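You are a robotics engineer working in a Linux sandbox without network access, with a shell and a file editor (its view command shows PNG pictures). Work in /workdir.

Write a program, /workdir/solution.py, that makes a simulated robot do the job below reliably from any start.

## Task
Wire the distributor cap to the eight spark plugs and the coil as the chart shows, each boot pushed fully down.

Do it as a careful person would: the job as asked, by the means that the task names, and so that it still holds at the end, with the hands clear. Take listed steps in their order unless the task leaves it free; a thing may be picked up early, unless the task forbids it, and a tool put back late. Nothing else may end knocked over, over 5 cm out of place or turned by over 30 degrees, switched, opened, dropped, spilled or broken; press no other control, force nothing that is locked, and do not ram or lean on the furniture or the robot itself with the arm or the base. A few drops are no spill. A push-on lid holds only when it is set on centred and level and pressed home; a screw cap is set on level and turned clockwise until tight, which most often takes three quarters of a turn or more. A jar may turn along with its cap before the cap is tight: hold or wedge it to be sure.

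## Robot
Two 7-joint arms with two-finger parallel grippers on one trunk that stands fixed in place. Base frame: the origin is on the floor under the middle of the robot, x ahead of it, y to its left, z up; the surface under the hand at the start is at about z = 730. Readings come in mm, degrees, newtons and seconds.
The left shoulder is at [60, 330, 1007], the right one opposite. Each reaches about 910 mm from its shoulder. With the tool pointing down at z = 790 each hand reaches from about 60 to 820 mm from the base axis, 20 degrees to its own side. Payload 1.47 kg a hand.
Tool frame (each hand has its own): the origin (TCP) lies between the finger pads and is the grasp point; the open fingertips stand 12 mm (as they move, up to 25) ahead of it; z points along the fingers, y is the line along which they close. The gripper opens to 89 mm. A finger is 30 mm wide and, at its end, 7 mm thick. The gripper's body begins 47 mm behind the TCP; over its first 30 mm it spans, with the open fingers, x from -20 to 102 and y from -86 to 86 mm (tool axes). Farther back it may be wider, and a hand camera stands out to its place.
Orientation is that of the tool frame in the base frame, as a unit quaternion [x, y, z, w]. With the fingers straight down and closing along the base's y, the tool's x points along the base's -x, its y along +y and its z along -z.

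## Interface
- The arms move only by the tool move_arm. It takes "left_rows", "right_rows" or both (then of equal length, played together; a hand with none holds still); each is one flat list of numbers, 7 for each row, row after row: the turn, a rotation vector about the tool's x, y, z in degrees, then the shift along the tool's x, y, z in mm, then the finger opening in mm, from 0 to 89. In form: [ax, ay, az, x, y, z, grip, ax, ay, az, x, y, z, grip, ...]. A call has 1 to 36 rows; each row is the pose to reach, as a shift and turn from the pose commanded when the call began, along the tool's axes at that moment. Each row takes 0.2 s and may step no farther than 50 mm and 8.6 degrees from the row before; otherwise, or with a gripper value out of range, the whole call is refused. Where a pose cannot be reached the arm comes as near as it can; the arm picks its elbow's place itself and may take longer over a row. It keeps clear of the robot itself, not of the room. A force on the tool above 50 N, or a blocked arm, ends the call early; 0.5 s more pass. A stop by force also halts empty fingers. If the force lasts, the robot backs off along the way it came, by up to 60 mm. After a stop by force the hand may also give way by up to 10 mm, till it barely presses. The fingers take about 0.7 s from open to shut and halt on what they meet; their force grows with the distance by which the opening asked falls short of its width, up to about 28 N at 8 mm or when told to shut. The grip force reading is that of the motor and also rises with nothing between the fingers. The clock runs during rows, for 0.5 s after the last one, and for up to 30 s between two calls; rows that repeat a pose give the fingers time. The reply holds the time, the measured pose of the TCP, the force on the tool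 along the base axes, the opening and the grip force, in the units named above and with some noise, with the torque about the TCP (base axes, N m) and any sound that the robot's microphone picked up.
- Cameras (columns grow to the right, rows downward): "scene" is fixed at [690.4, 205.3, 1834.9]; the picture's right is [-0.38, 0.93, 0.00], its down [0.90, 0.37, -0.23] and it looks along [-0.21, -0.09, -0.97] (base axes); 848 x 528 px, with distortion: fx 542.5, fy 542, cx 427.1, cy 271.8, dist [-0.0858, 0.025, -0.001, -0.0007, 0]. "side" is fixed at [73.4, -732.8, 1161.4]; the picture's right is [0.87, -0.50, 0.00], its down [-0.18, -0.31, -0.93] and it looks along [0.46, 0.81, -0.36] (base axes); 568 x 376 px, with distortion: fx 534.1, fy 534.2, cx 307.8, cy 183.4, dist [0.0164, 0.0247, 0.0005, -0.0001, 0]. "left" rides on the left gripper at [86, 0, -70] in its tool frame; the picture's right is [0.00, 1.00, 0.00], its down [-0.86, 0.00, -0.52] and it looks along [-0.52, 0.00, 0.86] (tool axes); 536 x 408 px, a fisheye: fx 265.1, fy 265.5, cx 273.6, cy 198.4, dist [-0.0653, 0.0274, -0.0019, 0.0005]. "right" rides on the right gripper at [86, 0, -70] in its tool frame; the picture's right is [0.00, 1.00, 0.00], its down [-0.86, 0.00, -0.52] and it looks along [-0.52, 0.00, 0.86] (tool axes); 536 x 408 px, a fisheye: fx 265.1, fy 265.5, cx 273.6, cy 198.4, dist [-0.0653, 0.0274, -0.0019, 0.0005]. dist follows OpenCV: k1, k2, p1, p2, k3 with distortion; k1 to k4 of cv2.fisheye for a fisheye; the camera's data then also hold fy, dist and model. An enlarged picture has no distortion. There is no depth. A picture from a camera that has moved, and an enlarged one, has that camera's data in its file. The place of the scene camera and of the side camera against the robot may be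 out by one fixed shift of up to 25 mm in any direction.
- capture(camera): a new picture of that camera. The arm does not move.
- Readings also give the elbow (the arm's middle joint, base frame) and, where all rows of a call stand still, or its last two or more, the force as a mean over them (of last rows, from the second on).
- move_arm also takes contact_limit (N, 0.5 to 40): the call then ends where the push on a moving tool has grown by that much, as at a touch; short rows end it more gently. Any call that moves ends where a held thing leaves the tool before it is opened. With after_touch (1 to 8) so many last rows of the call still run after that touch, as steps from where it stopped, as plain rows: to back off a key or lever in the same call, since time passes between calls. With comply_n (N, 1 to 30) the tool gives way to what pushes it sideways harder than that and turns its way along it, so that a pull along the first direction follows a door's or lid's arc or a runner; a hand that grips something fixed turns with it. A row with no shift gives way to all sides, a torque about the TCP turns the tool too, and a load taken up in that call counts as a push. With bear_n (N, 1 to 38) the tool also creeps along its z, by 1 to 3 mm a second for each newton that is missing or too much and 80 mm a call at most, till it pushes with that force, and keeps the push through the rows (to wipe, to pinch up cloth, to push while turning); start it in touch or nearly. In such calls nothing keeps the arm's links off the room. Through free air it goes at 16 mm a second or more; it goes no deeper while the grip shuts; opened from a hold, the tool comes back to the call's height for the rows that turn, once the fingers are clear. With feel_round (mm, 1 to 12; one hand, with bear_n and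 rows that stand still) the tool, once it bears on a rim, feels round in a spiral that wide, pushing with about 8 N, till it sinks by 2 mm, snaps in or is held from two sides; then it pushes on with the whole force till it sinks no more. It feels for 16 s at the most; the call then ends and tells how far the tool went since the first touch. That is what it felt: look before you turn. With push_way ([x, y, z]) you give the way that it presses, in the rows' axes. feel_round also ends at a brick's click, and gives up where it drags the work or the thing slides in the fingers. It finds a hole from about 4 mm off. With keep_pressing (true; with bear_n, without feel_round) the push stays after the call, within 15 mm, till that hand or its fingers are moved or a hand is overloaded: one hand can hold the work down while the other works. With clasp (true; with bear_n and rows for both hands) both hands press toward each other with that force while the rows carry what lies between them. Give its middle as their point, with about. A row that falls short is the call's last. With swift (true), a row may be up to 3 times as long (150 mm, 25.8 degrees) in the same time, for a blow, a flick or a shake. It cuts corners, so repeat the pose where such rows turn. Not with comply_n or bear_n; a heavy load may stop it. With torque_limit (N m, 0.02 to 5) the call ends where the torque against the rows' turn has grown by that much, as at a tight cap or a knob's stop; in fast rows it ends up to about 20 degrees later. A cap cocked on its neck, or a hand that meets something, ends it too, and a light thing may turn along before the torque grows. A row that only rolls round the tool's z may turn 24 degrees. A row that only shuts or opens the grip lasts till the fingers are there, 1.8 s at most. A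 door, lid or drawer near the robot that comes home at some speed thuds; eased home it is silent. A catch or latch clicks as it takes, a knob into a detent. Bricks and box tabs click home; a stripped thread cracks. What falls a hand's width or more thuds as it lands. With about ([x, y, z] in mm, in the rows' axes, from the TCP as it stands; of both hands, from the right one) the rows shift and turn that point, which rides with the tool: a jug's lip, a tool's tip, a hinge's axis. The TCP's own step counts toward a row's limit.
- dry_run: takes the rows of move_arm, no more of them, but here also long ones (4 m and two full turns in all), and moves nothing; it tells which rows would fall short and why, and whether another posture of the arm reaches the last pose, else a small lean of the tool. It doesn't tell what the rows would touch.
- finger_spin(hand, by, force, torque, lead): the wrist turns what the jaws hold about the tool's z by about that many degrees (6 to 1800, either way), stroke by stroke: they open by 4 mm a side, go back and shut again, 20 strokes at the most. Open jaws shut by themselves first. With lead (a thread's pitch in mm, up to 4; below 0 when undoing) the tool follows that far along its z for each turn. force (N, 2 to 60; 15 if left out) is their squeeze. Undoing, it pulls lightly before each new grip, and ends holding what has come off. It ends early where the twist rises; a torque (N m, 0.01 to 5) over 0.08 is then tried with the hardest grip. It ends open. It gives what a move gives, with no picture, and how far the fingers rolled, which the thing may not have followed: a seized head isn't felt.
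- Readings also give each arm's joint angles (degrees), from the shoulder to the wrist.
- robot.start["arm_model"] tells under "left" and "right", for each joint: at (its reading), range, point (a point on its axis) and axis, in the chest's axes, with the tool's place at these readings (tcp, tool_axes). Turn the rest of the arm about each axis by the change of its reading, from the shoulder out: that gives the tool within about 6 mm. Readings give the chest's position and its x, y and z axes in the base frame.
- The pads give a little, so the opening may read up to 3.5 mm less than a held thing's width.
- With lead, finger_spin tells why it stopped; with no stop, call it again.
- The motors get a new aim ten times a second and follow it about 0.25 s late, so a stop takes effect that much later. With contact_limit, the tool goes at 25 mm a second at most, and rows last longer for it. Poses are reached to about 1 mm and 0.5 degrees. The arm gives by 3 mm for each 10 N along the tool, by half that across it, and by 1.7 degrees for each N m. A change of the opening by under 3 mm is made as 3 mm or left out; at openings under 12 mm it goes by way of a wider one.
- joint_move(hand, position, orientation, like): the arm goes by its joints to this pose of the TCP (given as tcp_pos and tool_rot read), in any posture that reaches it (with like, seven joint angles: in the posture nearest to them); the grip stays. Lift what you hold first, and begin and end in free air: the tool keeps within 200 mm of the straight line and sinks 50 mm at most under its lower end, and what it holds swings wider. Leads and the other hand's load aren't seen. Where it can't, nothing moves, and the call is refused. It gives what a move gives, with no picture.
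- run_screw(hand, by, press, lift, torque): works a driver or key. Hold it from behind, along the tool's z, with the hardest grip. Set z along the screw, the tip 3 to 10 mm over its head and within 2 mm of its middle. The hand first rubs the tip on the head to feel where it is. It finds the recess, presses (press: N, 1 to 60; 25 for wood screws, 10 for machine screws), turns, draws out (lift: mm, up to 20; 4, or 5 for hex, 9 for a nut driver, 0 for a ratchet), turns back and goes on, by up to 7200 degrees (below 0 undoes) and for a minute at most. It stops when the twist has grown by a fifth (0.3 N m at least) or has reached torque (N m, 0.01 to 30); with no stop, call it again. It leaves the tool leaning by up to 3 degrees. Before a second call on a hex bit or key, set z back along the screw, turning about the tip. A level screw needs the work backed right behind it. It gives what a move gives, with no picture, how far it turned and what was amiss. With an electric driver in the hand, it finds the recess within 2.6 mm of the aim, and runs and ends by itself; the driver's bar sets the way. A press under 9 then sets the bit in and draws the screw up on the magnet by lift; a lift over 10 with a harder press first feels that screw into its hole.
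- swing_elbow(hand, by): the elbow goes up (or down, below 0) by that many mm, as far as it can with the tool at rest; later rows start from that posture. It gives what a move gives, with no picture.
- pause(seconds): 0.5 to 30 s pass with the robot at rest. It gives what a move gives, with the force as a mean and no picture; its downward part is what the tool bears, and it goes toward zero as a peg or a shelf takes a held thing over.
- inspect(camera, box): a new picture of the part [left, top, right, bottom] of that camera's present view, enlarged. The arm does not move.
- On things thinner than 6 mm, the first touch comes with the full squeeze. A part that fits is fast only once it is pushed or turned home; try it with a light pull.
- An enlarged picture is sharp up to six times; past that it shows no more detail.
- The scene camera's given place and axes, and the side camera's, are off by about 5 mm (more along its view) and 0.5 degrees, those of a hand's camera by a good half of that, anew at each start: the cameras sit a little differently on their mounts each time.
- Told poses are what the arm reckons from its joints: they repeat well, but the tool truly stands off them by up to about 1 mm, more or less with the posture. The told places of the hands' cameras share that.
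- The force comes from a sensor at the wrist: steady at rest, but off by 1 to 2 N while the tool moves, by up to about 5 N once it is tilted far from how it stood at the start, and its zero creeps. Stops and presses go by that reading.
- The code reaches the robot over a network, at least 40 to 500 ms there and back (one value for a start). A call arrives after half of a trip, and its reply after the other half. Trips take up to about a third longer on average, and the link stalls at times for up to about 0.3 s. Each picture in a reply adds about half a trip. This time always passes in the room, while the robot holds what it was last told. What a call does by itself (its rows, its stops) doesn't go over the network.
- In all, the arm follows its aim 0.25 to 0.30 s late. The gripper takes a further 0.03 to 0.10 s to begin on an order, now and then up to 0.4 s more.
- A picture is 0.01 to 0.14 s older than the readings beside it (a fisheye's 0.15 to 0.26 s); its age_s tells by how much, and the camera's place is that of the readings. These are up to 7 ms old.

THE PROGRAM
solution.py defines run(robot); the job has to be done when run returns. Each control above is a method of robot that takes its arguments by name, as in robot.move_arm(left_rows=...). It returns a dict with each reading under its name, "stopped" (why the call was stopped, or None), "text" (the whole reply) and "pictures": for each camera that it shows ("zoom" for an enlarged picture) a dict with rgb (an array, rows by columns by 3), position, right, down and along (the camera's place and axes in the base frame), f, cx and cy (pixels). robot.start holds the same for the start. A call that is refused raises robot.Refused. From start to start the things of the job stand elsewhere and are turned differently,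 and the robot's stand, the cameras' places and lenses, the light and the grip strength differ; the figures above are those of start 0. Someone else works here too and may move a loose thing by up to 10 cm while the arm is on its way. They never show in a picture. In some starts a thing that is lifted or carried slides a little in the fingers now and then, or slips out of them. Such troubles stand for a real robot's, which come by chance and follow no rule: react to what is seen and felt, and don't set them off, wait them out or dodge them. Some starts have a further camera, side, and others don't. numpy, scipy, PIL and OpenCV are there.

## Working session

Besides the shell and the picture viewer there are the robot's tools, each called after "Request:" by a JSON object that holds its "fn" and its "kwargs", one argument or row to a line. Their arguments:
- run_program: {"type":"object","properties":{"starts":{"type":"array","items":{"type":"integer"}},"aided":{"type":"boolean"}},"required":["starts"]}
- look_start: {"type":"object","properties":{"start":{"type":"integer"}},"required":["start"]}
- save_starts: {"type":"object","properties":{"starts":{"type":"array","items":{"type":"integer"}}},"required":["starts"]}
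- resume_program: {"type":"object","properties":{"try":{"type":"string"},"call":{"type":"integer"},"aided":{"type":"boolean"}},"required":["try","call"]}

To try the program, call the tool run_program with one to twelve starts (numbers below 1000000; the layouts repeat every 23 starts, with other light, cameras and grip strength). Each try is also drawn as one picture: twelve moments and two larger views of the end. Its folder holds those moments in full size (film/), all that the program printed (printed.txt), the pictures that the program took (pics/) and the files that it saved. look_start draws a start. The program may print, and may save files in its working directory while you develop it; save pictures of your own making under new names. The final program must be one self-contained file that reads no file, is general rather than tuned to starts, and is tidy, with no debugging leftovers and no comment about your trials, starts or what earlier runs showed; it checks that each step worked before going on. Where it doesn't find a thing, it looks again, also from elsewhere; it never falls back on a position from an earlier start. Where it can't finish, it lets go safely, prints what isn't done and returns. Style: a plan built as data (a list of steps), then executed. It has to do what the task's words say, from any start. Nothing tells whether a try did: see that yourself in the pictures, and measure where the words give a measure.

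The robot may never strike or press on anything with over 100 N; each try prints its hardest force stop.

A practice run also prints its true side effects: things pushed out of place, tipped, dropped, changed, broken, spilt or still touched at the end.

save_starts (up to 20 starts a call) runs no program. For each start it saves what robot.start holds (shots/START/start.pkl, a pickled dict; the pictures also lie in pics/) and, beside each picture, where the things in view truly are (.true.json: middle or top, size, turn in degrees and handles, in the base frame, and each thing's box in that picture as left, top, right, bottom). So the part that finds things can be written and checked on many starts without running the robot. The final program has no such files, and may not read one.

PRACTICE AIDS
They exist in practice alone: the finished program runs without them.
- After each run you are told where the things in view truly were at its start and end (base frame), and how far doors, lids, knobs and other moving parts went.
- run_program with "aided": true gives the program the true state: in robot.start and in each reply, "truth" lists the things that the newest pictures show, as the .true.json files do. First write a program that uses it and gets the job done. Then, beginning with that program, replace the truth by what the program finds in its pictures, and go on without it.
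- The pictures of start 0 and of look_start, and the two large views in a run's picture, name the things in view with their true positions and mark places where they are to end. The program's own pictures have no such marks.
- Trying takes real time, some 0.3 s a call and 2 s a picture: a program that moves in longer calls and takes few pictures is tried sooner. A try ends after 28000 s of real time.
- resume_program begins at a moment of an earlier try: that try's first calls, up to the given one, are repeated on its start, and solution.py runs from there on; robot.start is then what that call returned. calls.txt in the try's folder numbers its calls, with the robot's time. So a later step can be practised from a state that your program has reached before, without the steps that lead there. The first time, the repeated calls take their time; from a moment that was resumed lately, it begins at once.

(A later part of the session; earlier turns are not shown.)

```bash
cd /workdir && cat dev/wrap.py dev/mock.py dev/m.sh dev/lib.py dev/res.py dev/ck.py
```

```text
# ================= DEV WRAPPER (not part of the final program)
import pickle, time, traceback, sys, os
np.set_printoptions(precision=2, suppress=True, linewidth=200)
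class D: step=None; truth=None; rig=None; job=None; n=0; t0=time.time(); now=0; f=None; calls=0
def log(*a):
    if D.f is None: D.f=open('log.txt','w')
    print('%6.1f r%5d c%4d'%(D.now,time.time()-D.t0,D.calls),*a,file=D.f,flush=True)
def _bgr(v): return np.clip(v.rgb[:,:,::-1],0,255).astype(np.uint8).copy()
def _draw(v,boots,cols):
    im=_bgr(v)
    for b,col in zip(boots,cols):
        try: u=v.pixels(outline(v,b)[0])
        except Exception: continue
        for a in np.clip(u,-99,9999): cv2.circle(im,(int(a[0]+.5),int(a[1]+.5)),1,col,-1)
    cs=cv2.findContours(v.hidden.astype(np.uint8),cv2.RETR_EXTERNAL,cv2.CHAIN_APPROX_NONE)[0]; cv2.drawContours(im,cs,-1,(255,120,0),1)
    return im
def _pack(v): return dict(rgb=v.raw,gains=v.gains,p=v.pose.p,R=v.pose.R,focal=v.focal,centre=v.centre,hidden=np.packbits(v.hidden>0),info=v.info)
def _bt(b): return None if b is None else (b.kind.colour,b.mouth,b.axis,b.score)
def _fmt(b):
    E=D.rig.left.bench; c=b.into(E) if E else b
    return '%s mid %s ax %s s %.2f'%(b.kind.colour,c.middle.round(1),c.axis,b.score)
def _save(name,views,boots,cols):
    ims=[_draw(v,boots,cols) for v in views]; h=max(i.shape[0] for i in ims)
    cv2.imwrite('%s.jpg'%name,np.hstack([cv2.copyMakeBorder(i,0,h-i.shape[0],0,0,0) for i in ims]))
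_look=Rig.look
def look(self,arm,target,radius,aspect=1.0):
    v=_look(self,arm,target,radius,aspect); D.n+=1
    if v is None: log('look',D.n,'none'); return v
    v.gains=arm.gains; v.raw=np.clip(v.rgb/arm.gains+.5,0,255).astype(np.uint8); v.n=D.n; who=sys._getframe(1).f_code.co_name
    v.info=dict(n=D.n,hand=arm.hand,who=who,t=D.now,target=target,arms={a.hand:dict(p=a.pose.p,R=a.pose.R,w=a.width,held=_bt(a.held),bench=a.bench and (a.bench.p,a.bench.R)) for a in self.arms})
    pickle.dump(_pack(v),open('v%03d.pkl'%D.n,'wb'))
    held=[a.held.out(a.pose) for a in self.arms if a.held]
    _save('v%03d_%s'%(D.n,who),[v],held,[(0,255,255)]*2); log('look',D.n,who,arm.hand); return v
Rig.look=look
_find=find_boots
def find_boots(views,kind,cable,places,*a,**k):
    r=_find(views,kind,cable,places,*a,**k)
    for b in r: log('  found',_fmt(b))
    _save('f%03d_find'%views[-1].n,views,r,[(0,255,255)]*99); return r
_fit=fit_boot
def fit_boot(views,guess,*a,**k):
    r=_fit(views,guess,*a,**k); log('  fit',[v.n for v in views],_fmt(r),'moved',(r.mouth-guess.mouth).round(1),'%.1f'%angle_between(r.axis,guess.axis))
    pickle.dump(([v.n for v in views],_bt(guess),_bt(r)),open('fit%03d.pkl'%views[-1].n,'wb'))
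    _save('f%03d_fit'%views[-1].n,views,[guess,r],[(255,0,255),(0,255,255)]); return r
class Proxy:
    def __init__(s,r): s._r=r; s.start=r.start; s.Refused=r.Refused
    def __getattr__(s,name):
        f=getattr(s._r,name)
        def call(**k):
            try: r=f(**k)
            except s.Refused as e: log('REFUSED',name,e); raise
            D.calls+=1; D.now=r.get('time',D.now); D.truth=r.get('truth')
            if D.rig and D.rig.left.bench and name=='inspect' and D.truth:
                T=D.truth if isinstance(D.truth,list) else D.truth.get('things',[])
                for a in D.rig.arms:
                    if a.held:
                        c=[a.pose.into(t['centre']) for t in T if 'boot' in t.get('name','') and length(a.pose.into(t['centre']))<50]
                        if c: log('    TRUTH held',a.hand,'mid',a.held.middle,'true',*c)
            if name in('move_arm','joint_move'):
                hands=[h for h in('left','right') if h+'_rows' in k or k.get('hand')==h]
                log(' ',name,*['%s p%s q%s F%s w%.1f'%(h[0],np.round(r[h+'_tcp_pos']).astype(int),np.round(r[h+'_joint angles']).astype(int),np.round(r[h+'_wrist_force']).astype(int),r[h+'_gripper_width']) for h in hands],'n%d'%(len(k.get(hands[0]+'_rows',[]))//7),r['stopped'] and r['stopped'][:90] or '',*[l for l in r['text'].splitlines() if l.startswith('heard')])
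            return r
        return call
import io
class _P(pickle.Pickler):
    def persistent_id(s,o):
        if isinstance(o,Proxy): return 'robot'
        if o is GREY: return 'GREY'
        if o is BLACK: return 'BLACK'
        if isinstance(o,type) and globals().get(o.__name__) is o and o.__module__==Pose.__module__: return o.__name__
class _U(pickle.Unpickler):
    def persistent_load(s,n): return D.robot if n=='robot' else globals()[n]
def checkpoint(job,name,args):
    for a in job.rig.arms: a.lens.rgb=a.lens.hidden=None
    keep=job.rig.things; job.rig.things=None
    with open('ck%04d_%s.pkl'%(D.calls,name),'wb') as f: _P(f).dump((job,name,args,D.calls,D.n,D.step))
    job.rig.things=keep
def restore(robot,data):
    D.robot=Proxy(robot); job,name,args,D.calls,D.n,D.step=_U(io.BytesIO(data)).load(); D.job=job; D.rig=job.rig; job.set_bench(job.rig.right.bench); return job,name,args
def _trace(cls,name):
    f=getattr(cls,name)
    def g(self,*a,**k):
        if name=='wire': D.step=a
        log('>',name,*[x.hand if isinstance(x,Arm) else x.name if isinstance(x,Post) else x.post.name if isinstance(x,End) else x for x in a if isinstance(x,(Arm,Post,str,End))])
        if name in('wire','pick','catch','fit_inner','fit_outer','fit'): checkpoint(self,name,a)
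        try: return f(self,*a,**k)
        except Trouble as e: log('TROUBLE in',name,e); raise
    g.__name__=name; setattr(cls,name,g); return g
_init=Job.__init__
def init(self,robot): _init(self,robot); D.job=self; D.rig=self.rig
Job.__init__=init
_skip={'__init__','clutter','grasps','set_bench','mouth','next_step','catching_routes','measure_held'}
_new={f:_trace(Job,n) for n,f in list(vars(Job).items()) if callable(f) and n not in _skip and not n.startswith('_')}
PLAN=[(_new.get(s[0],s[0]),*s[1:]) for s in PLAN]
def snap(name):
    r=D.rig.robot; c=r.capture(camera='scene')['pictures']['scene']; v=View(c); u=v.pixels(D.rig.left.bench.out((20,0,100))); 
    box=[int(max(0,u[0]-130)),int(max(0,u[1]-100)),int(min(v.size[0],u[0]+130)),int(min(v.size[1],u[1]+100))]
    cv2.imwrite(name+'.jpg',r.inspect(camera='scene',box=box)['pictures']['zoom']['rgb'][:,:,::-1])
_run=run
def run(robot):
    try: _run(Proxy(robot))
    except Exception: log(traceback.format_exc()); print(traceback.format_exc()[-600:])
    if D.rig.left.bench: snap('z_end')
    log('END')

_wire=Job.wire
"""kinematics-only stand-in for the robot; perception replaced by made-up truth"""
exec(open('/workdir/dev/lib.py').read())
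import traceback
VERB=os.environ.get('V')
def log(*a):
    if VERB: print(*a)
def snap(*a): pass
class Mock:
    class Refused(Exception): pass
    def __init__(s,k,rng):
        s.start=pickle.load(open(f'/workdir/shots/{k%23}/start.pkl','rb')); s.ch={h:Chain(s.start,h) for h in('left','right')}
        s.q={h:vec(*s.start[h+'_joint angles']) for h in s.ch}; s.w={h:88.8 for h in s.ch}; s.t=0; s.jm=0; s.minm=99; s.calls=0; s.why=None
    def rep(s):
        r=dict(stopped=None,text='heard: snap',time=s.t)
        for h in s.ch:
            P=s.ch[h].place(s.q[h])[0]; r.update({h+'_tcp_pos':P.p,h+'_tool_rot':Rotation.from_matrix(P.R).as_quat(),h+'_joint angles':s.q[h],h+'_wrist_force':[0,0,0],h+'_gripper_width':max(s.w[h],16),h+'_grasp_force':28})
        return r
    def move_arm(s,**k):
        s.calls+=1; hs=[h for h in s.ch if h+'_rows' in k]; P={h:s.ch[h].place(s.q[h])[0] for h in hs}; rows={h:np.reshape(k[h+'_rows'],(-1,7)) for h in hs}
        for h in hs:
            d=np.diff(np.vstack([np.zeros(7),rows[h]]),axis=0); assert len(d)<=36 and length(d[:,:3]).max()<8.6 and length(d[:,3:6]).max()<50,d
        for i in range(len(rows[hs[0]])):
            for h in hs:
                r=rows[h][i]; q=s.ch[h].solve(P[h].then(Pose(r[3:6],turn(r[:3],1))),s.q[h],30); s.w[h]=r[6]
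                if q is None: log('SHORT',h,s.q[h]); return s.rep()
                s.q[h]=q; s.minm=min(s.minm,s.ch[h].margin(q))
            s.t+=.2
            if len(hs)==2 or i%2==0: s.check(hs)
        s.t+=.7; log('  move',*[(h,s.ch[h].place(s.q[h])[0].p.round(),s.q[h].round()) for h in hs]); return s.rep()
    def check(s,hs):
        rig=s.job.rig
        for h in hs:
            a=getattr(rig,h); o=rig.other(a); keep=rig.things; rig.things=keep[:1]*0; tb=rig.table; rig.table=0
            g=12+rig.gap(a,[s.q[h]],max(s.w[h],16),o.shape(s.q[o.hand],max(s.w[o.hand],16))); rig.things=keep; rig.table=tb
            if g<s.ming: s.ming=g; s.where=[f.name for f in traceback.extract_stack() if 'p6' in f.filename][-2:]+[s.step]
    def joint_move(s,hand,position,orientation,like):
        s.q[hand]=vec(*like); s.t+=4; s.jm+=1; s.calls+=1; log('  JM',hand,np.round(position),np.round(like)); return s.rep()
    def pause(s,seconds): s.t+=seconds+.2; return s.rep()
def explain(rig,arm,route):
    poses=route.poses
    print('   EXPLAIN',arm.hand,'from',arm.pose.p.round(),arm.joints.round(),'to',[(p.p.round(),p.R[:,2],p.R[:,0]) for p in poses[:1]],len(poses),len(route.later),'other',rig.other(arm).pose.p.round(),[f.name for f in traceback.extract_stack() if 'p6' in f.filename])
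    for seed in ELBOW_SEEDS[:4]:
        g=min([vec(*seed,w) for w in(-130,-45,45,130)],key=lambda j:arm.chain.place(j)[0].gap(poses[0])[1]); q=arm.chain.solve(poses[0],g,40)
        if q is None: print('      no ik'); continue
        P=arm.chain.follow(q,path_through(list(poses)+list(route.later)))
        if P is None: print('      ',q.round(),'cannot follow'); continue
        print('      ',q.round(),P[-1].round(),'margin %.0f ease %.1f gap %.1f alone %.1f swing %.0f'%(arm.chain.margin(P),rig.ease(arm,q,route),rig.gap(arm,P,route.opening),rig.gap(arm,P,route.opening,NOTHING),rig.gap(arm,np.linspace(arm.joints,q,20))))
_travel=Rig.travel
def travel(rig,arm,routes):
    p0,q0=arm.pose,arm.joints
    if os.environ.get('X'): routes=list(routes)
    try: return _travel(rig,arm,routes)
    except Trouble:
        if os.environ.get('X'):
            if routes: explain(rig,arm,routes[0])
            else: print('no routes')
        raise
Rig.travel=travel
class FakeView:
    pose=Pose(np.zeros(3),np.eye(3))
def trial(k):
    global table_gains,find_cap,rough_bench,adjust_bench,first_tower,find_boots,fit_boot
    rng=np.random.default_rng(k); R=Mock(k,rng); R.ming=99; R.where=None
    cx,cy,yaw=rng.uniform(410,550),rng.uniform(-115,175),rng.uniform(-16,16)
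    if k<8: cx,cy,yaw=(410,550)[k&1],(-115,175)[k>>1&1],(-16,16)[k>>2]
    E=Pose(vec(cx,cy,730),turn(UP,yaw)); job=R.job=Job(R); rig=job.rig; R.pics=0
    def look(arm,target,radius,aspect=1):
        R.pics+=1; v=FakeView(); cam=arm.pose.then(arm.mount); v.off=angle_between(target-cam.p,cam.R[:,2]); return v
    rig.look=look; job.clutter=lambda *a: np.zeros((0,4))
    table_gains=lambda v:None; find_cap=lambda *a:E.p; rough_bench=lambda *a:E; adjust_bench=lambda *a:(E,Pose(np.zeros(3),np.eye(3))); first_tower=lambda *a:157.5; fit_boot=lambda v,b,*a,**k:b
    st={}
    def find_boots(views,kind,cable,places,axes=None,most=8):
        m=E.into(places.mean(0)); size=np.ptp(places,axis=0)
        if m[2]>150: 
            a=unit(vec(*rng.normal(size=2)*.1,-1)); return [Boot(kind,places.mean(0)+rng.uniform(-15,15,3)+36*a,a,1)]
        if size.max()>100:
            Y=rng.uniform(170,430) if cable=='red' else rng.uniform(380,530); X=rng.uniform(-140,40) if Y>200 else rng.uniform(-140,-80)
            a=heading(180+rng.uniform(-20,20)); st['b']=Boot(kind,vec(X,np.sign(m[1])*Y,kind.radius)+a*kind.length/2,a,1).out(E); log('boot',X,Y)
            if cable=='yellow': return [st['b'],Boot(kind,st['b'].mouth-240*st['b'].axis,-st['b'].axis,1)]
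        b=st['b']
        if size.max()<100 and length(b.middle-places.mean(0))>100: b=Boot(kind,b.mouth-240*b.axis,-b.axis,1)
        return [b]
    job.enter=lambda end: (rig.move({end.arm:end.over(3)}),rig.move({end.arm:end.over(end.post.seat-end.post.top-8)}),rig.move({end.arm:end.over(end.post.seat-end.post.top)}),0)[-1]; job.push_home=lambda *a:True
    if 'mock_patch' in globals(): mock_patch(job,R,E,rng)
    t=time.time(); res='ok'
    try:
        for action,*args in PLAN: R.step=args; log('==',action.__name__,args); action(job,*args)
    except Trouble as e: res='FAIL %s %s %s'%(R.step,e,[f'{f.name}:{f.lineno}' for f in traceback.extract_tb(e.__traceback__) if 'p6' in f.filename])
    print(k,E.p[:2].round(),round(yaw),'t %.0f calls %d jm %d pics %d minmargin %.0f mingap %.0f %s cpu %.0f'%(R.t,R.calls,R.jm,R.pics,R.minm,R.ming,R.where if R.ming<20 else '',time.time()-t),res,flush=True)
if __name__=='__main__':
    for k in eval(sys.argv[1]): trial(k)
cd /workdir; python3 dev/mock.py "list($1)[0::2]" > /tmp/m1 2>&1 &  python3 dev/mock.py "list($1)[1::2]" >/tmp/m2 2>&1; wait; cat /tmp/m1 /tmp/m2 | sed 's/array//g'
import pickle,glob,sys,time,os
for f in sorted(glob.glob('/workdir/src/p*.py')): exec(compile(open(f).read(),f,'exec'))
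np.set_printoptions(precision=2, suppress=True, linewidth=170)
def LP(run,n): return pickle.load(open(f'/workdir/runs/{run}/{n}.pkl','rb'))
def bgr(v): return np.clip(v.rgb[:,:,::-1],0,255).astype(np.uint8).copy()
def mont(ims,cols,w=536,h=408,name='a'):
    out=[]
    for i in ims:
        if i.ndim==2: i=cv2.cvtColor(np.clip(i*255,0,255).astype(np.uint8),cv2.COLOR_GRAY2BGR)
        k=min(w/i.shape[1],h/i.shape[0]); i=cv2.resize(i,None,fx=k,fy=k,interpolation=cv2.INTER_AREA if k<1 else cv2.INTER_CUBIC)
        o=np.zeros((h,w,3),np.uint8); o[:i.shape[0],:i.shape[1]]=i[:h,:w]; out.append(o)
    while len(out)%cols: out.append(out[0]*0)
    cv2.imwrite(f'/workdir/v/{name}.png',np.vstack([np.hstack(out[i:i+cols]) for i in range(0,len(out),cols)]))
def draw(v,boots,k=2,col=(0,255,255)):
    im=cv2.resize(bgr(v),None,fx=k,fy=k,interpolation=cv2.INTER_CUBIC)
    for b in boots:
        u=(v.pixels(outline(v,b)[0])+.5)*k-.5
        for a in u: cv2.circle(im,(int(np.clip(a[0],-99,9999)+.5),int(np.clip(a[1],-99,9999)+.5)),1,col,-1)
        cv2.putText(im,'%.2f'%b.score,tuple(int(a) for a in np.clip(u.max(0),-99,9999)),0,.5,col,1)
    return im
def LV(run,n):
    d=pickle.load(open(f'/workdir/runs/{run}/v{n:03d}.pkl','rb')); v=View.__new__(View)
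    v.raw=d['rgb']; v.gains=d['gains']; v.rgb=(d['rgb']*d['gains']).astype(np.float32); v.pose=Pose(d['p'],d['R']); v.focal=d['focal']; v.centre=d['centre']; v.fisheye=None
    v.size=vec(*v.rgb.shape[1::-1]); v.hidden=np.unpackbits(d['hidden'])[:v.rgb.shape[0]*v.rgb.shape[1]].reshape(v.rgb.shape[:2]).astype(np.float32); v.info=d['info']; v.n=n
    b=v.info['arms'][v.info['hand']]['bench']; v.bench=b and Pose(*b); return v
def BT(t): return t and Boot(GREY if t[0]=='grey' else BLACK,*t[1:])
import sys,glob,re
for d in sorted(glob.glob(f'/workdir/runs/{sys.argv[1]}_*')):
    L=open(d+'/log.txt').read().splitlines(); out=[]
    for l in L:
        m=re.search(r'RESULT (\w+) ?(\d?) (\w+) \[(.*?)\]',l)
        if m: z=float(m[4].split()[-1]); out.append('%s%s%s%+.0f'%(m[1][0],m[2],'' if m[3]=='True' else '!',z))
    print(d.split('_')[-1],L[-1].split()[1:3],len(out),' '.join(out))
"""load a checkpoint into the kinematic mock"""
src=open('/workdir/dev/mock.py').read().split("if __name__")[0]; exec(src)
import io
def load(run,name):
    k=int(run.split('start')[1]); R=Mock(k,None); R.ming=99; R.step=None
    class U(pickle.Unpickler):
        def persistent_load(s,n): return R if n=='robot' else globals()[n]
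    job,nm,args,*_=U(open(f'/workdir/runs/{run}/{name}.pkl','rb')).load(); R.job=job; job.set_bench(job.rig.right.bench)
    for a in job.rig.arms: R.ch[a.hand]=a.chain; R.q[a.hand]=a.joints; R.w[a.hand]=a.width
    return R,job,args
def worst(rig,arm,route,q=None):
    poses=path_through(list(route.poses)+list(route.later))
    q=q if q is not None else arm.chain.solve(poses[0],arm.joints,60); P=arm.chain.follow(q,poses); boxes=gripper_boxes(route.opening or arm.width)
    for i,j in enumerate(P):
        g=rig.gap(arm,[j],route.opening,NOTHING)
        if g<3:
            tool,pts,ax=arm.chain.place(j); T=np.vstack([rig.things,rig.stands]); d=box_gaps(boxes,tool.into(T[:,:3]))-T[:,3]; k=d.argmin()
            print('  ',i,len(P),'gap %.1f'%g,'tool',arm.bench.into(tool.p),'ball',arm.bench.into(T[k,:3]),T[k,3],'in tool',tool.into(T[k,:3]),'%.1f'%d[k])
```

```bash
cd /workdir && ls runs | tail -30; python3 dev/res.py 013 | head -80; sed -n 1,140p runs/013_start0/log.txt | cut -c1-220
```

```text
008_start19
008_start2
008_start5
009_start0
010_start0
010_start19
010_start5
011_start0
011_start19
011_start5
012_start0
012_start1
012_start19
012_start3
012_start4
012_start5
012_start6
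012_start7
013_start0
013_start1
013_start11
013_start12
013_start13
013_start14
013_start15
013_start16
013_start2
013_start3
013_start8
013_start9
start0 ['r', '3334'] 18 t6+0 p6-0 t3-0 p3-2 c-1 c-0 t5+1 p5-1 t4+2 p4+1 t7-0 p7-2 t8-1 p8+1 t1-0 p1-2 t2-0 p2+1
start1 ['r', '41'] 0 
start11 ['r', '3584'] 18 t6-0 p6-1 t3+1 p3+1 c+0 c-3 t5+2 p5+1 t4+0 p4-0 t7+1 p7+2 t8+1 p8-1 t1+0 p1+1 t2+1 p2-1
start12 ['r', '3444'] 18 t6+2 p6+0 t3+0 p3+1 c+1 c-1 t5-1 p5+1 t4+1 p4-1 t7+1 p7+2 t8+1 p8-0 t1+0 p1+1 t2+2 p2-1
start13 ['r', '3411'] 18 t6+2 p6+2 t3+1 p3+0 c+1 c+4 t5+1 p5+2 t4+0 p4+3 t7+1 p7+0 t8+2 p8+4 t1+1 p1+0 t2+2 p2+2
start14 ['r', '3447'] 14 t6+2 p6+4 t3+0 p3+3 c-2 c+1 t5+1 p5+2 t4+2 p4+1 t7+2 p7+2 t8+3 p8+2
start15 ['r', '3712'] 16 t6+1 p6+3 t3+1 p3-0 c+1 c+3 t5+1 p5+1 t4+2 p4+3 t7+1 p7+0 t8+0 p8+3 t2+1 p2+3
start16 ['r', '3227'] 16 t6+1 p6+2 c+2 c+5 t5!-3 p5+4 t4-0 p4+1 t7-2 p7+3 t8+2 p8-0 t1-0 p1+2 t2+1 p2-1
start2 ['r', '2316'] 8 t6+1 p6+1 c+2 c+1 t4+1 p4+2 t8+1 p8+1
start3 ['r', '3754'] 18 t6+1 p6+0 t3+2 p3+2 c-0 c-0 t5+2 p5+2 t4+0 p4-0 t7+1 p7+2 t8+0 p8+1 t1+0 p1+2 t2+1 p2-1
start8 ['r', '3398'] 18 t6+1 p6+0 t3+0 p3+2 c+0 c+3 t5+1 p5+2 t4-2 p4+2 t7+0 p7+2 t8-1 p8+0 t1+0 p1+2 t2-2 p2+1
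start9 ['r', '3653'] 18 t6+1 p6+2 t3+1 p3-0 c+2 c+2 t5+2 p5-0 t4+2 p4+1 t7+0 p7-0 t8+1 p8+1 t1+1 p1+0 t2!-12 p2+2
   0.0 r    0 c   0 > park
   3.5 r    3 c   1   joint_move r p[ 400 -430 1080] q[ 10 -26 -20 122  -9  83  -8] F[0 0 1] w88.8 n0 
  10.8 r    9 c   2   move_arm l p[ 400  430 1080] q[ 19 -28 -27 121 -12  84  -4] F[0 0 0] w88.8 n33 
  10.8 r    9 c   2 > find_bench
  14.2 r   12 c   3   move_arm l p[ 417   29 1072] q[ 28 -15  16 120 -13  59  50] F[0 0 0] w88.8 n14 
  14.2 r   14 c   4 look 1 view left
  14.2 r   14 c   4 > calibrate left
  15.9 r   15 c   5   move_arm l p[ 372   93 1069] q[ 32 -31  10 134 -10  60  46] F[0 0 0] w88.8 n3 
  15.9 r   17 c   6 look 2 view left
  15.9 r   19 c   7 look 3 calibrate left
  18.3 r   21 c   8   move_arm l p[451  98 930] q[ 29  -3   3 128  -4  51  34] F[0 0 0] w88.8 n6 
  18.3 r   23 c   9 look 4 view left
  23.2 r   26 c  10   move_arm l p[440 220 916] q[  84  -44  -96  141   32   52 -122] F[0 0 0] w88.8 n20 
  23.2 r   29 c  11 look 5 view left
  25.8 r   31 c  12   move_arm l p[442 136 923] q[ 73 -17 -56 141  23  42 -89] F[0 0 0] w88.8 n8 
  25.8 r   32 c  13 look 6 view left
  29.1 r   34 c  14   move_arm l p[434  95 929] q[  82   -2  -52  124    4   59 -122] F[0 0 0] w88.8 n12 
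  29.1 r   36 c  15 look 7 view left
  31.3 r   38 c  16   move_arm l p[297  47 955] q[ 85 -22 -17 143 -41  64 -70] F[0 0 0] w88.8 n7 
  31.3 r   40 c  17 look 8 view left
  31.3 r   40 c  17 > park left
  38.3 r   45 c  18   move_arm l p[ 401  430 1079] q[ 38 -34 -40 120 -21  87   4] F[0 0 0] w88.8 n30 
  38.3 r   45 c  18 > calibrate right
  42.6 r   49 c  19   move_arm r p[ 374   94 1069] q[ 22   0  39 104 -21  66  68] F[0 0 0] w88.8 n18 
  42.6 r   50 c  20 look 9 view right
  42.6 r   51 c  21 look 10 calibrate right
  45.2 r   52 c  22   move_arm r p[449  97 929] q[ 20  24  34  98 -20  61  63] F[0 0 0] w88.8 n6 
  45.2 r   54 c  23 look 11 view right
  50.4 r   58 c  24   joint_move r p[437 -24 915] q[  28    6  -12  140   94   64 -142] F[0 1 0] w88.8 n0 
  51.2 r   59 c  25   move_arm r p[438 -22 916] q[  28    6  -12  140   94   64 -143] F[0 0 0] w88.8 n1 
  51.2 r   61 c  26 look 12 view right
  53.9 r   63 c  27   move_arm r p[440  60 922] q[ 42   6  -2 125  42  35 -80] F[0 0 0] w88.8 n8 
  53.9 r   64 c  28 look 13 view right
  57.2 r   67 c  29   move_arm r p[435 103 930] q[  50   22   -4   94    7   65 -104] F[0 1 0] w88.8 n12 
  57.2 r   68 c  30 look 14 view right
  59.5 r   70 c  31   move_arm r p[300 156 955] q[ 76  16   0 101 -32  69 -69] F[0 1 0] w88.8 n7 
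  59.5 r   71 c  32 look 15 view right
  59.5 r   71 c  32 > park right
  66.3 r   76 c  33   move_arm r p[ 399 -430 1083] q[ 36 -33 -38 120 -20  87   3] F[0 0 0] w88.8 n29 
  66.3 r   76 c  33 > wire red plug 6 tower 6
  66.3 r   76 c  33 > pick
  66.3 r   76 c  33 > park left
  67.2 r   77 c  34   move_arm l p[ 400  430 1079] q[ 38 -34 -40 121 -21  87   5] F[0 0 0] w88.8 n1 
  68.0 r   78 c  35   move_arm r p[ 400 -430 1083] q[ 36 -33 -38 120 -20  87   3] F[0 0 0] w88.8 n1 
  68.0 r   78 c  35 > survey right red
  69.9 r   80 c  36   move_arm r p[ 340 -295  997] q[ 31 -60 -34 156  -8  63  15] F[0 0 0] w88.8 n6 
  69.9 r   81 c  37 look 16 view right
  72.2 r   83 c  38   move_arm r p[ 341 -152 1020] q[ 38 -32   1 139 -11  69  43] F[ 0  1 -1] w88.8 n6 
  72.2 r   84 c  39 look 17 view right
  72.2 r   84 c  39   found grey mid [ -56.9 -311.3    9.9] ax [-0.99  0.16  0.03] s 0.93
  72.2 r   84 c  39   found grey mid [ -72.7 -356.9    9.8] ax [-0.96  0.26 -0.01] s 0.92
  72.2 r   84 c  39   found grey mid [-125.  -260.6   10.3] ax [-1.    0.06 -0.03] s 0.91
  72.2 r   84 c  39   found grey mid [-130.2 -205.    11. ] ax [-1.   -0.01  0.  ] s 0.91
  72.2 r   85 c  39   fit [16, 17] grey mid [ -55.7 -311.1    9.8] ax [-0.99  0.16  0.  ] s 0.90 moved [ 1.2  0.2 -0.7] 1.3
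  72.2 r   85 c  39   fit [16, 17] grey mid [ -71.6 -356.5    9.4] ax [-0.96  0.26  0.02] s 0.90 moved [1.1 0.4 0.3] 1.5
  72.2 r   85 c  39   fit [16, 17] grey mid [-124.2 -260.2   10.2] ax [-1.    0.05 -0.03] s 0.88 moved [ 0.8  0.3 -0. ] 0.4
  72.2 r   85 c  39   fit [16, 17] grey mid [-128.3 -204.4   10.6] ax [-1.    0.02 -0.05] s 0.88 moved [ 1.9  1.2 -1.7] 3.0
  72.2 r   85 c  39 > look_closely right red
  75.2 r   88 c  40   move_arm r p[ 326 -116  855] q[ 37   5   4 129  -5  71  52] F[0 0 0] w88.8 n6 
  75.2 r   89 c  41 look 18 view right
  77.9 r   91 c  42   move_arm r p[ 318 -206  855] q[ 31 -21 -22 158  21  51  -2] F[0 1 0] w88.8 n9 
  77.9 r   93 c  43 look 19 view right
  77.9 r   93 c  43   found grey mid [-129.3 -261.8    8.2] ax [-0.99  0.05  0.13] s 0.93
  77.9 r   93 c  43   found grey mid [-123.9 -265.3   -4.1] ax [-0.88 -0.1  -0.47] s 0.52
  77.9 r   93 c  43   fit [18, 19] grey mid [-125.3 -260.8    8.2] ax [-1.    0.05 -0.01] s 0.89 moved [ 3.8  1.1 -3.7] 8.2
  77.9 r   93 c  43 > take
  79.9 r   95 c  44   move_arm r p[ 324 -161  857] q[ 34 -11  -6 147   8  56  27] F[0 0 0] w88.8 n4 
  81.2 r   96 c  45   move_arm r p[ 310 -160  798] q[ 35  -4  -5 152  11  45  24] F[0 1 0] w35.1 n3 
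  81.2 r   97 c  46 look 20 take right
  81.2 r   97 c  46   fit [20] grey mid [-125.5 -260.8    8.6] ax [-1.    0.05  0.  ] s 0.87 moved [-0.6  0.   0.3] 0.8
  82.9 r   99 c  47   move_arm r p[ 299 -159  761] q[ 35   2  -4 154  14  37  24] F[0 1 0] w35.1 n4 
  84.2 r  101 c  48   move_arm r p[ 299 -159  760] q[ 35   2  -4 154  14  37  24] F[0 0 0] w13.2 n1 
  84.2 r  103 c  49     TRUTH held right mid [-2.3  -0.53 22.3 ] true [-0.12  0.11 22.15]
  84.2 r  103 c  49 look 21 measure_held right
  86.0 r  108 c  50   move_arm r p[ 324 -161  856] q[ 33 -11  -5 147   8  57  27] F[ 0  0 -1] w13.2 n4 
  86.0 r  108 c  50 > catch plug 6 tower 6
  86.9 r  109 c  51   move_arm l p[ 400  430 1079] q[ 38 -34 -40 121 -21  87   5] F[0 0 0] w88.8 n1 
  86.9 r  109 c  51 > park left
  86.9 r  110 c  51 > choose_way tower 6
  86.9 r  110 c  51    way tower 6 0 [17, 19, 22, 24, 25, 24, 24, 22, 21, 20]
  86.9 r  110 c  51 > choose_way plug 6
  86.9 r  112 c  51    way plug 6 0 [12, 14, 18, 23, 24, 23, 22, 21, 19]
  86.9 r  112 c  51 > hang plug 6 tower 6
  93.4 r  129 c  52   move_arm r p[ 300 -245 1189] q[ 56 -60 -31 125   1  89 -55] F[ 0  0 -1] w13.2 n19 
  95.4 r  136 c  53   move_arm r p[ 304 -113 1190] q[ 62 -48 -23 127   8  74 -48] F[ 0  0 -1] w13.2 n5 
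  95.4 r  137 c  54     TRUTH held right mid [-2.3  -0.53 22.3 ] true [-1.62 -0.19 22.1 ]
  95.4 r  137 c  54 look 22 measure_held right
  99.8 r  149 c  55   joint_move l p[ 226   70 1101] q[ 16 -74  29 150  33  65 173] F[0 0 0] w88.8 n0 
  99.8 r  151 c  56     TRUTH held right mid [-2.3  -0.53 22.3 ] true [-0.93 -0.4  22.06]
  99.8 r  151 c  56 look 23 view left
 106.4 r  169 c  57   joint_move l p[ 206    5 1101] q[  37  -39   37  130  -12   72 -104] F[0 0 0] w88.8 n0 
 106.4 r  170 c  58     TRUTH held right mid [-2.3  -0.53 22.3 ] true [-0.93 -0.5  22.06]
 106.4 r  170 c  58 look 24 view left
 106.4 r  171 c  58   found black mid [ -93.3 -101.8  238.3] ax [ 0.58  0.01 -0.82] s 0.78
 106.4 r  171 c  58   found black mid [ -91.4 -101.1  229.1] ax [-0.14  0.07 -0.99] s 0.72
 106.4 r  171 c  58   fit [23, 24] black mid [ -93.9 -100.8  232.8] ax [ 0.08 -0.03 -1.  ] s 0.67 moved [-9.5  0.5 -8.7] 30.5
 108.1 r  175 c  59   move_arm l p[ 262   -8 1059] q[ 28 -32  43 133 -19  63 -93] F[-1  0  0] w88.8 n3 
 108.1 r  176 c  60     TRUTH held right mid [-2.3  -0.53 22.3 ] true [-0.88  0.69 22.21]
 108.1 r  176 c  60 look 25 view left
 110.6 r  182 c  61   move_arm l p[ 269   36 1059] q[  51  -51   10  157  -16   40 -139] F[ 0  0 -1] w88.8 n8 
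 110.6 r  183 c  62     TRUTH held right mid [-2.3  -0.53 22.3 ] true [-0.41 -0.41 21.32]
 110.6 r  183 c  62 look 26 view left
 110.6 r  183 c  62   fit [25, 26] black mid [-108.8 -101.7  239.8] ax [ 0.02 -0.03 -1.  ] s 0.89 moved [-16.   -0.5   7. ] 3.4
 112.8 r  188 c  63   move_arm l p[ 253    4 1041] q[  38  -38   33  143  -16   54 -106] F[0 0 0] w50.1 n6 
 114.2 r  191 c  64   move_arm l p[295   2 984] q[  31  -30   34  147  -23   42 -101] F[0 0 0] w50.1 n4 
 114.2 r  192 c  65     TRUTH held right mid [-2.3  -0.53 22.3 ] true [-1.05  0.6  22.09]
 114.2 r  192 c  65 look 27 catch left
 115.7 r  195 c  66   move_arm l p[295   2 984] q[  31  -30   34  147  -23   42 -101] F[0 0 0] w15.9 n1 
 115.7 r  196 c  67     TRUTH held left mid [-5.03 -0.99 20.68] true [-4.71 -0.45 21.12]
 115.7 r  196 c  67     TRUTH held right mid [-2.3  -0.53 22.3 ] true [-0.93 -0.4  22.06]
 115.7 r  196 c  67 look 28 measure_held left
 115.7 r  196 c  67 > fit_inner
 118.4 r  206 c  68   move_arm l p[411  82 986] q[  24  -26   17  148  -28   32 -119] F[ 0  0 -1] w15.9 r p[460 -79 984] q[ 101  -62  -84  144   25   25 -102] F[0 0 0] w13.2 n9 
 120.1 r  213 c  69   move_arm l p[420  82 880] q[  4 -11  32 151 -58  16 -91] F[0 0 0] w15.9 r p[458 -68 879] q[ 110  -71 -101  143   21   18 -113] F[0 0 0] w13.2 n4 
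 120.1 r  213 c  69 > fit tower 6
 121.2 r  218 c  70   move_arm l p[452  81 873] q[  1  -4  33 146 -68  18 -85] F[0 0 0] w21.3 n2 
 121.2 r  220 c  71     TRUTH held left mid [-5.03 -0.99 20.68] true [-4.79 -1.08 21.8 ]
 121.2 r  220 c  71     TRUTH held right mid [-2.3  -0.53 22.3 ] true [-0.51  0.82 21.5 ]
 121.2 r  220 c  71 look 29 measure_held left
 121.2 r  222 c  72     TRUTH held left mid [-5.03 -0.99 20.68] true [-4.79 -1.08 21.8 ]
 121.2 r  222 c  72     TRUTH held right mid [-2.3  -0.53 22.3 ] true [-0.51  0.82 21.5 ]
 121.2 r  222 c  72 look 30 measure_held right
 121.2 r  222 c  72 > enter tower 6
 122.5 r  226 c  73   move_arm l p[452  81 864] q[  0  -2  33 145 -71  18 -82] F[ 0  0 -1] w22.8 n1 
 124.2 r  232 c  74   move_arm l p[452  81 858] q[  0   0  33 145 -74  18 -80] F[ 0  0 -1] w22.8 n5 
 124.2 r  232 c  74    enter tower 6 0 0 False [ 0.74 -0.29 -2.98] [ 0.  -0.2  0. ] 22.8
 126.9 r  241 c  75   move_arm l p[457  81 857] q[  0   0  32 144 -75  18 -80] F[-1  0  0] w22.8 n10 stopped in row 10 (left hand): the force on the tool changed by as much as was asked; the 
 126.9 r  241 c  75    wall tower 6 1 True 5.3 [ 6.03 -0.15 -3.38] [-0.9 -0.4  0.3] 22.8
 130.4 r  253 c  76   move_arm l p[448  81 857] q[  0  -1  33 145 -74  18 -79] F[ 0  0 -1] w22.8 n17 stopped in row 14 (left hand): the force on the tool changed by as much as was asked; the 
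 130.4 r  253 c  76    wall tower 6 -1 True -3.6 [-2.86 -0.37 -3.98] [ 0.2 -0.3  0. ] 22.8
 131.2 r  255 c  77   move_arm l p[452  82 858] q[  0   0  33 144 -74  18 -80] F[ 0  0 -1] w22.8 n1 
 133.7 r  263 c  78   move_arm l p[452  85 858] q[  0  -1  32 145 -74  17 -80] F[ 0 -1 -1] w22.8 n10 stopped in row 9 (left hand): the force on the tool changed by as much as was asked; the c
 133.7 r  263 c  78    wall tower 6 1 True 3.7 [ 1.54  3.95 -2.58] [-0.2 -1.2  0. ] 22.8
 137.5 r  275 c  79   move_arm l p[452  76 858] q[  1   0  33 144 -74  19 -80] F[0 1 0] w22.8 n15 stopped in row 15 (left hand): the force on the tool changed by as much as was asked; the 
 137.5 r  275 c  79    wall tower 6 -1 True -5.4 [ 1.64 -5.07 -2.58] [-0.4  0.7  0.3] 22.8
 138.3 r  277 c  80   move_arm l p[452  80 858] q[  0   0  33 144 -74  18 -80] F[ 0  0 -1] w22.8 n1 
 138.3 r  277 c  80    CENTRE tower 6 along 1.1 across -1.1 [ 1.06 -1.16 -2.68] [-0.3  0.  -0.2]
 138.3 r  277 c  80 > push_home tower 6
 139.2 r  280 c  81   move_arm l p[452  81 854] q[  0   0  32 144 -76  18 -78] F[ 0  0 -1] w22.8 n1 
 139.2 r  280 c  81    press tower 6 lag [-0.46 -0.4   0.4 ] at [ 1.45 -0.68 90.92] [-0.4 -0.1  0. ] tilt [ 0.11 -0.    0.03] 22.8 
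```

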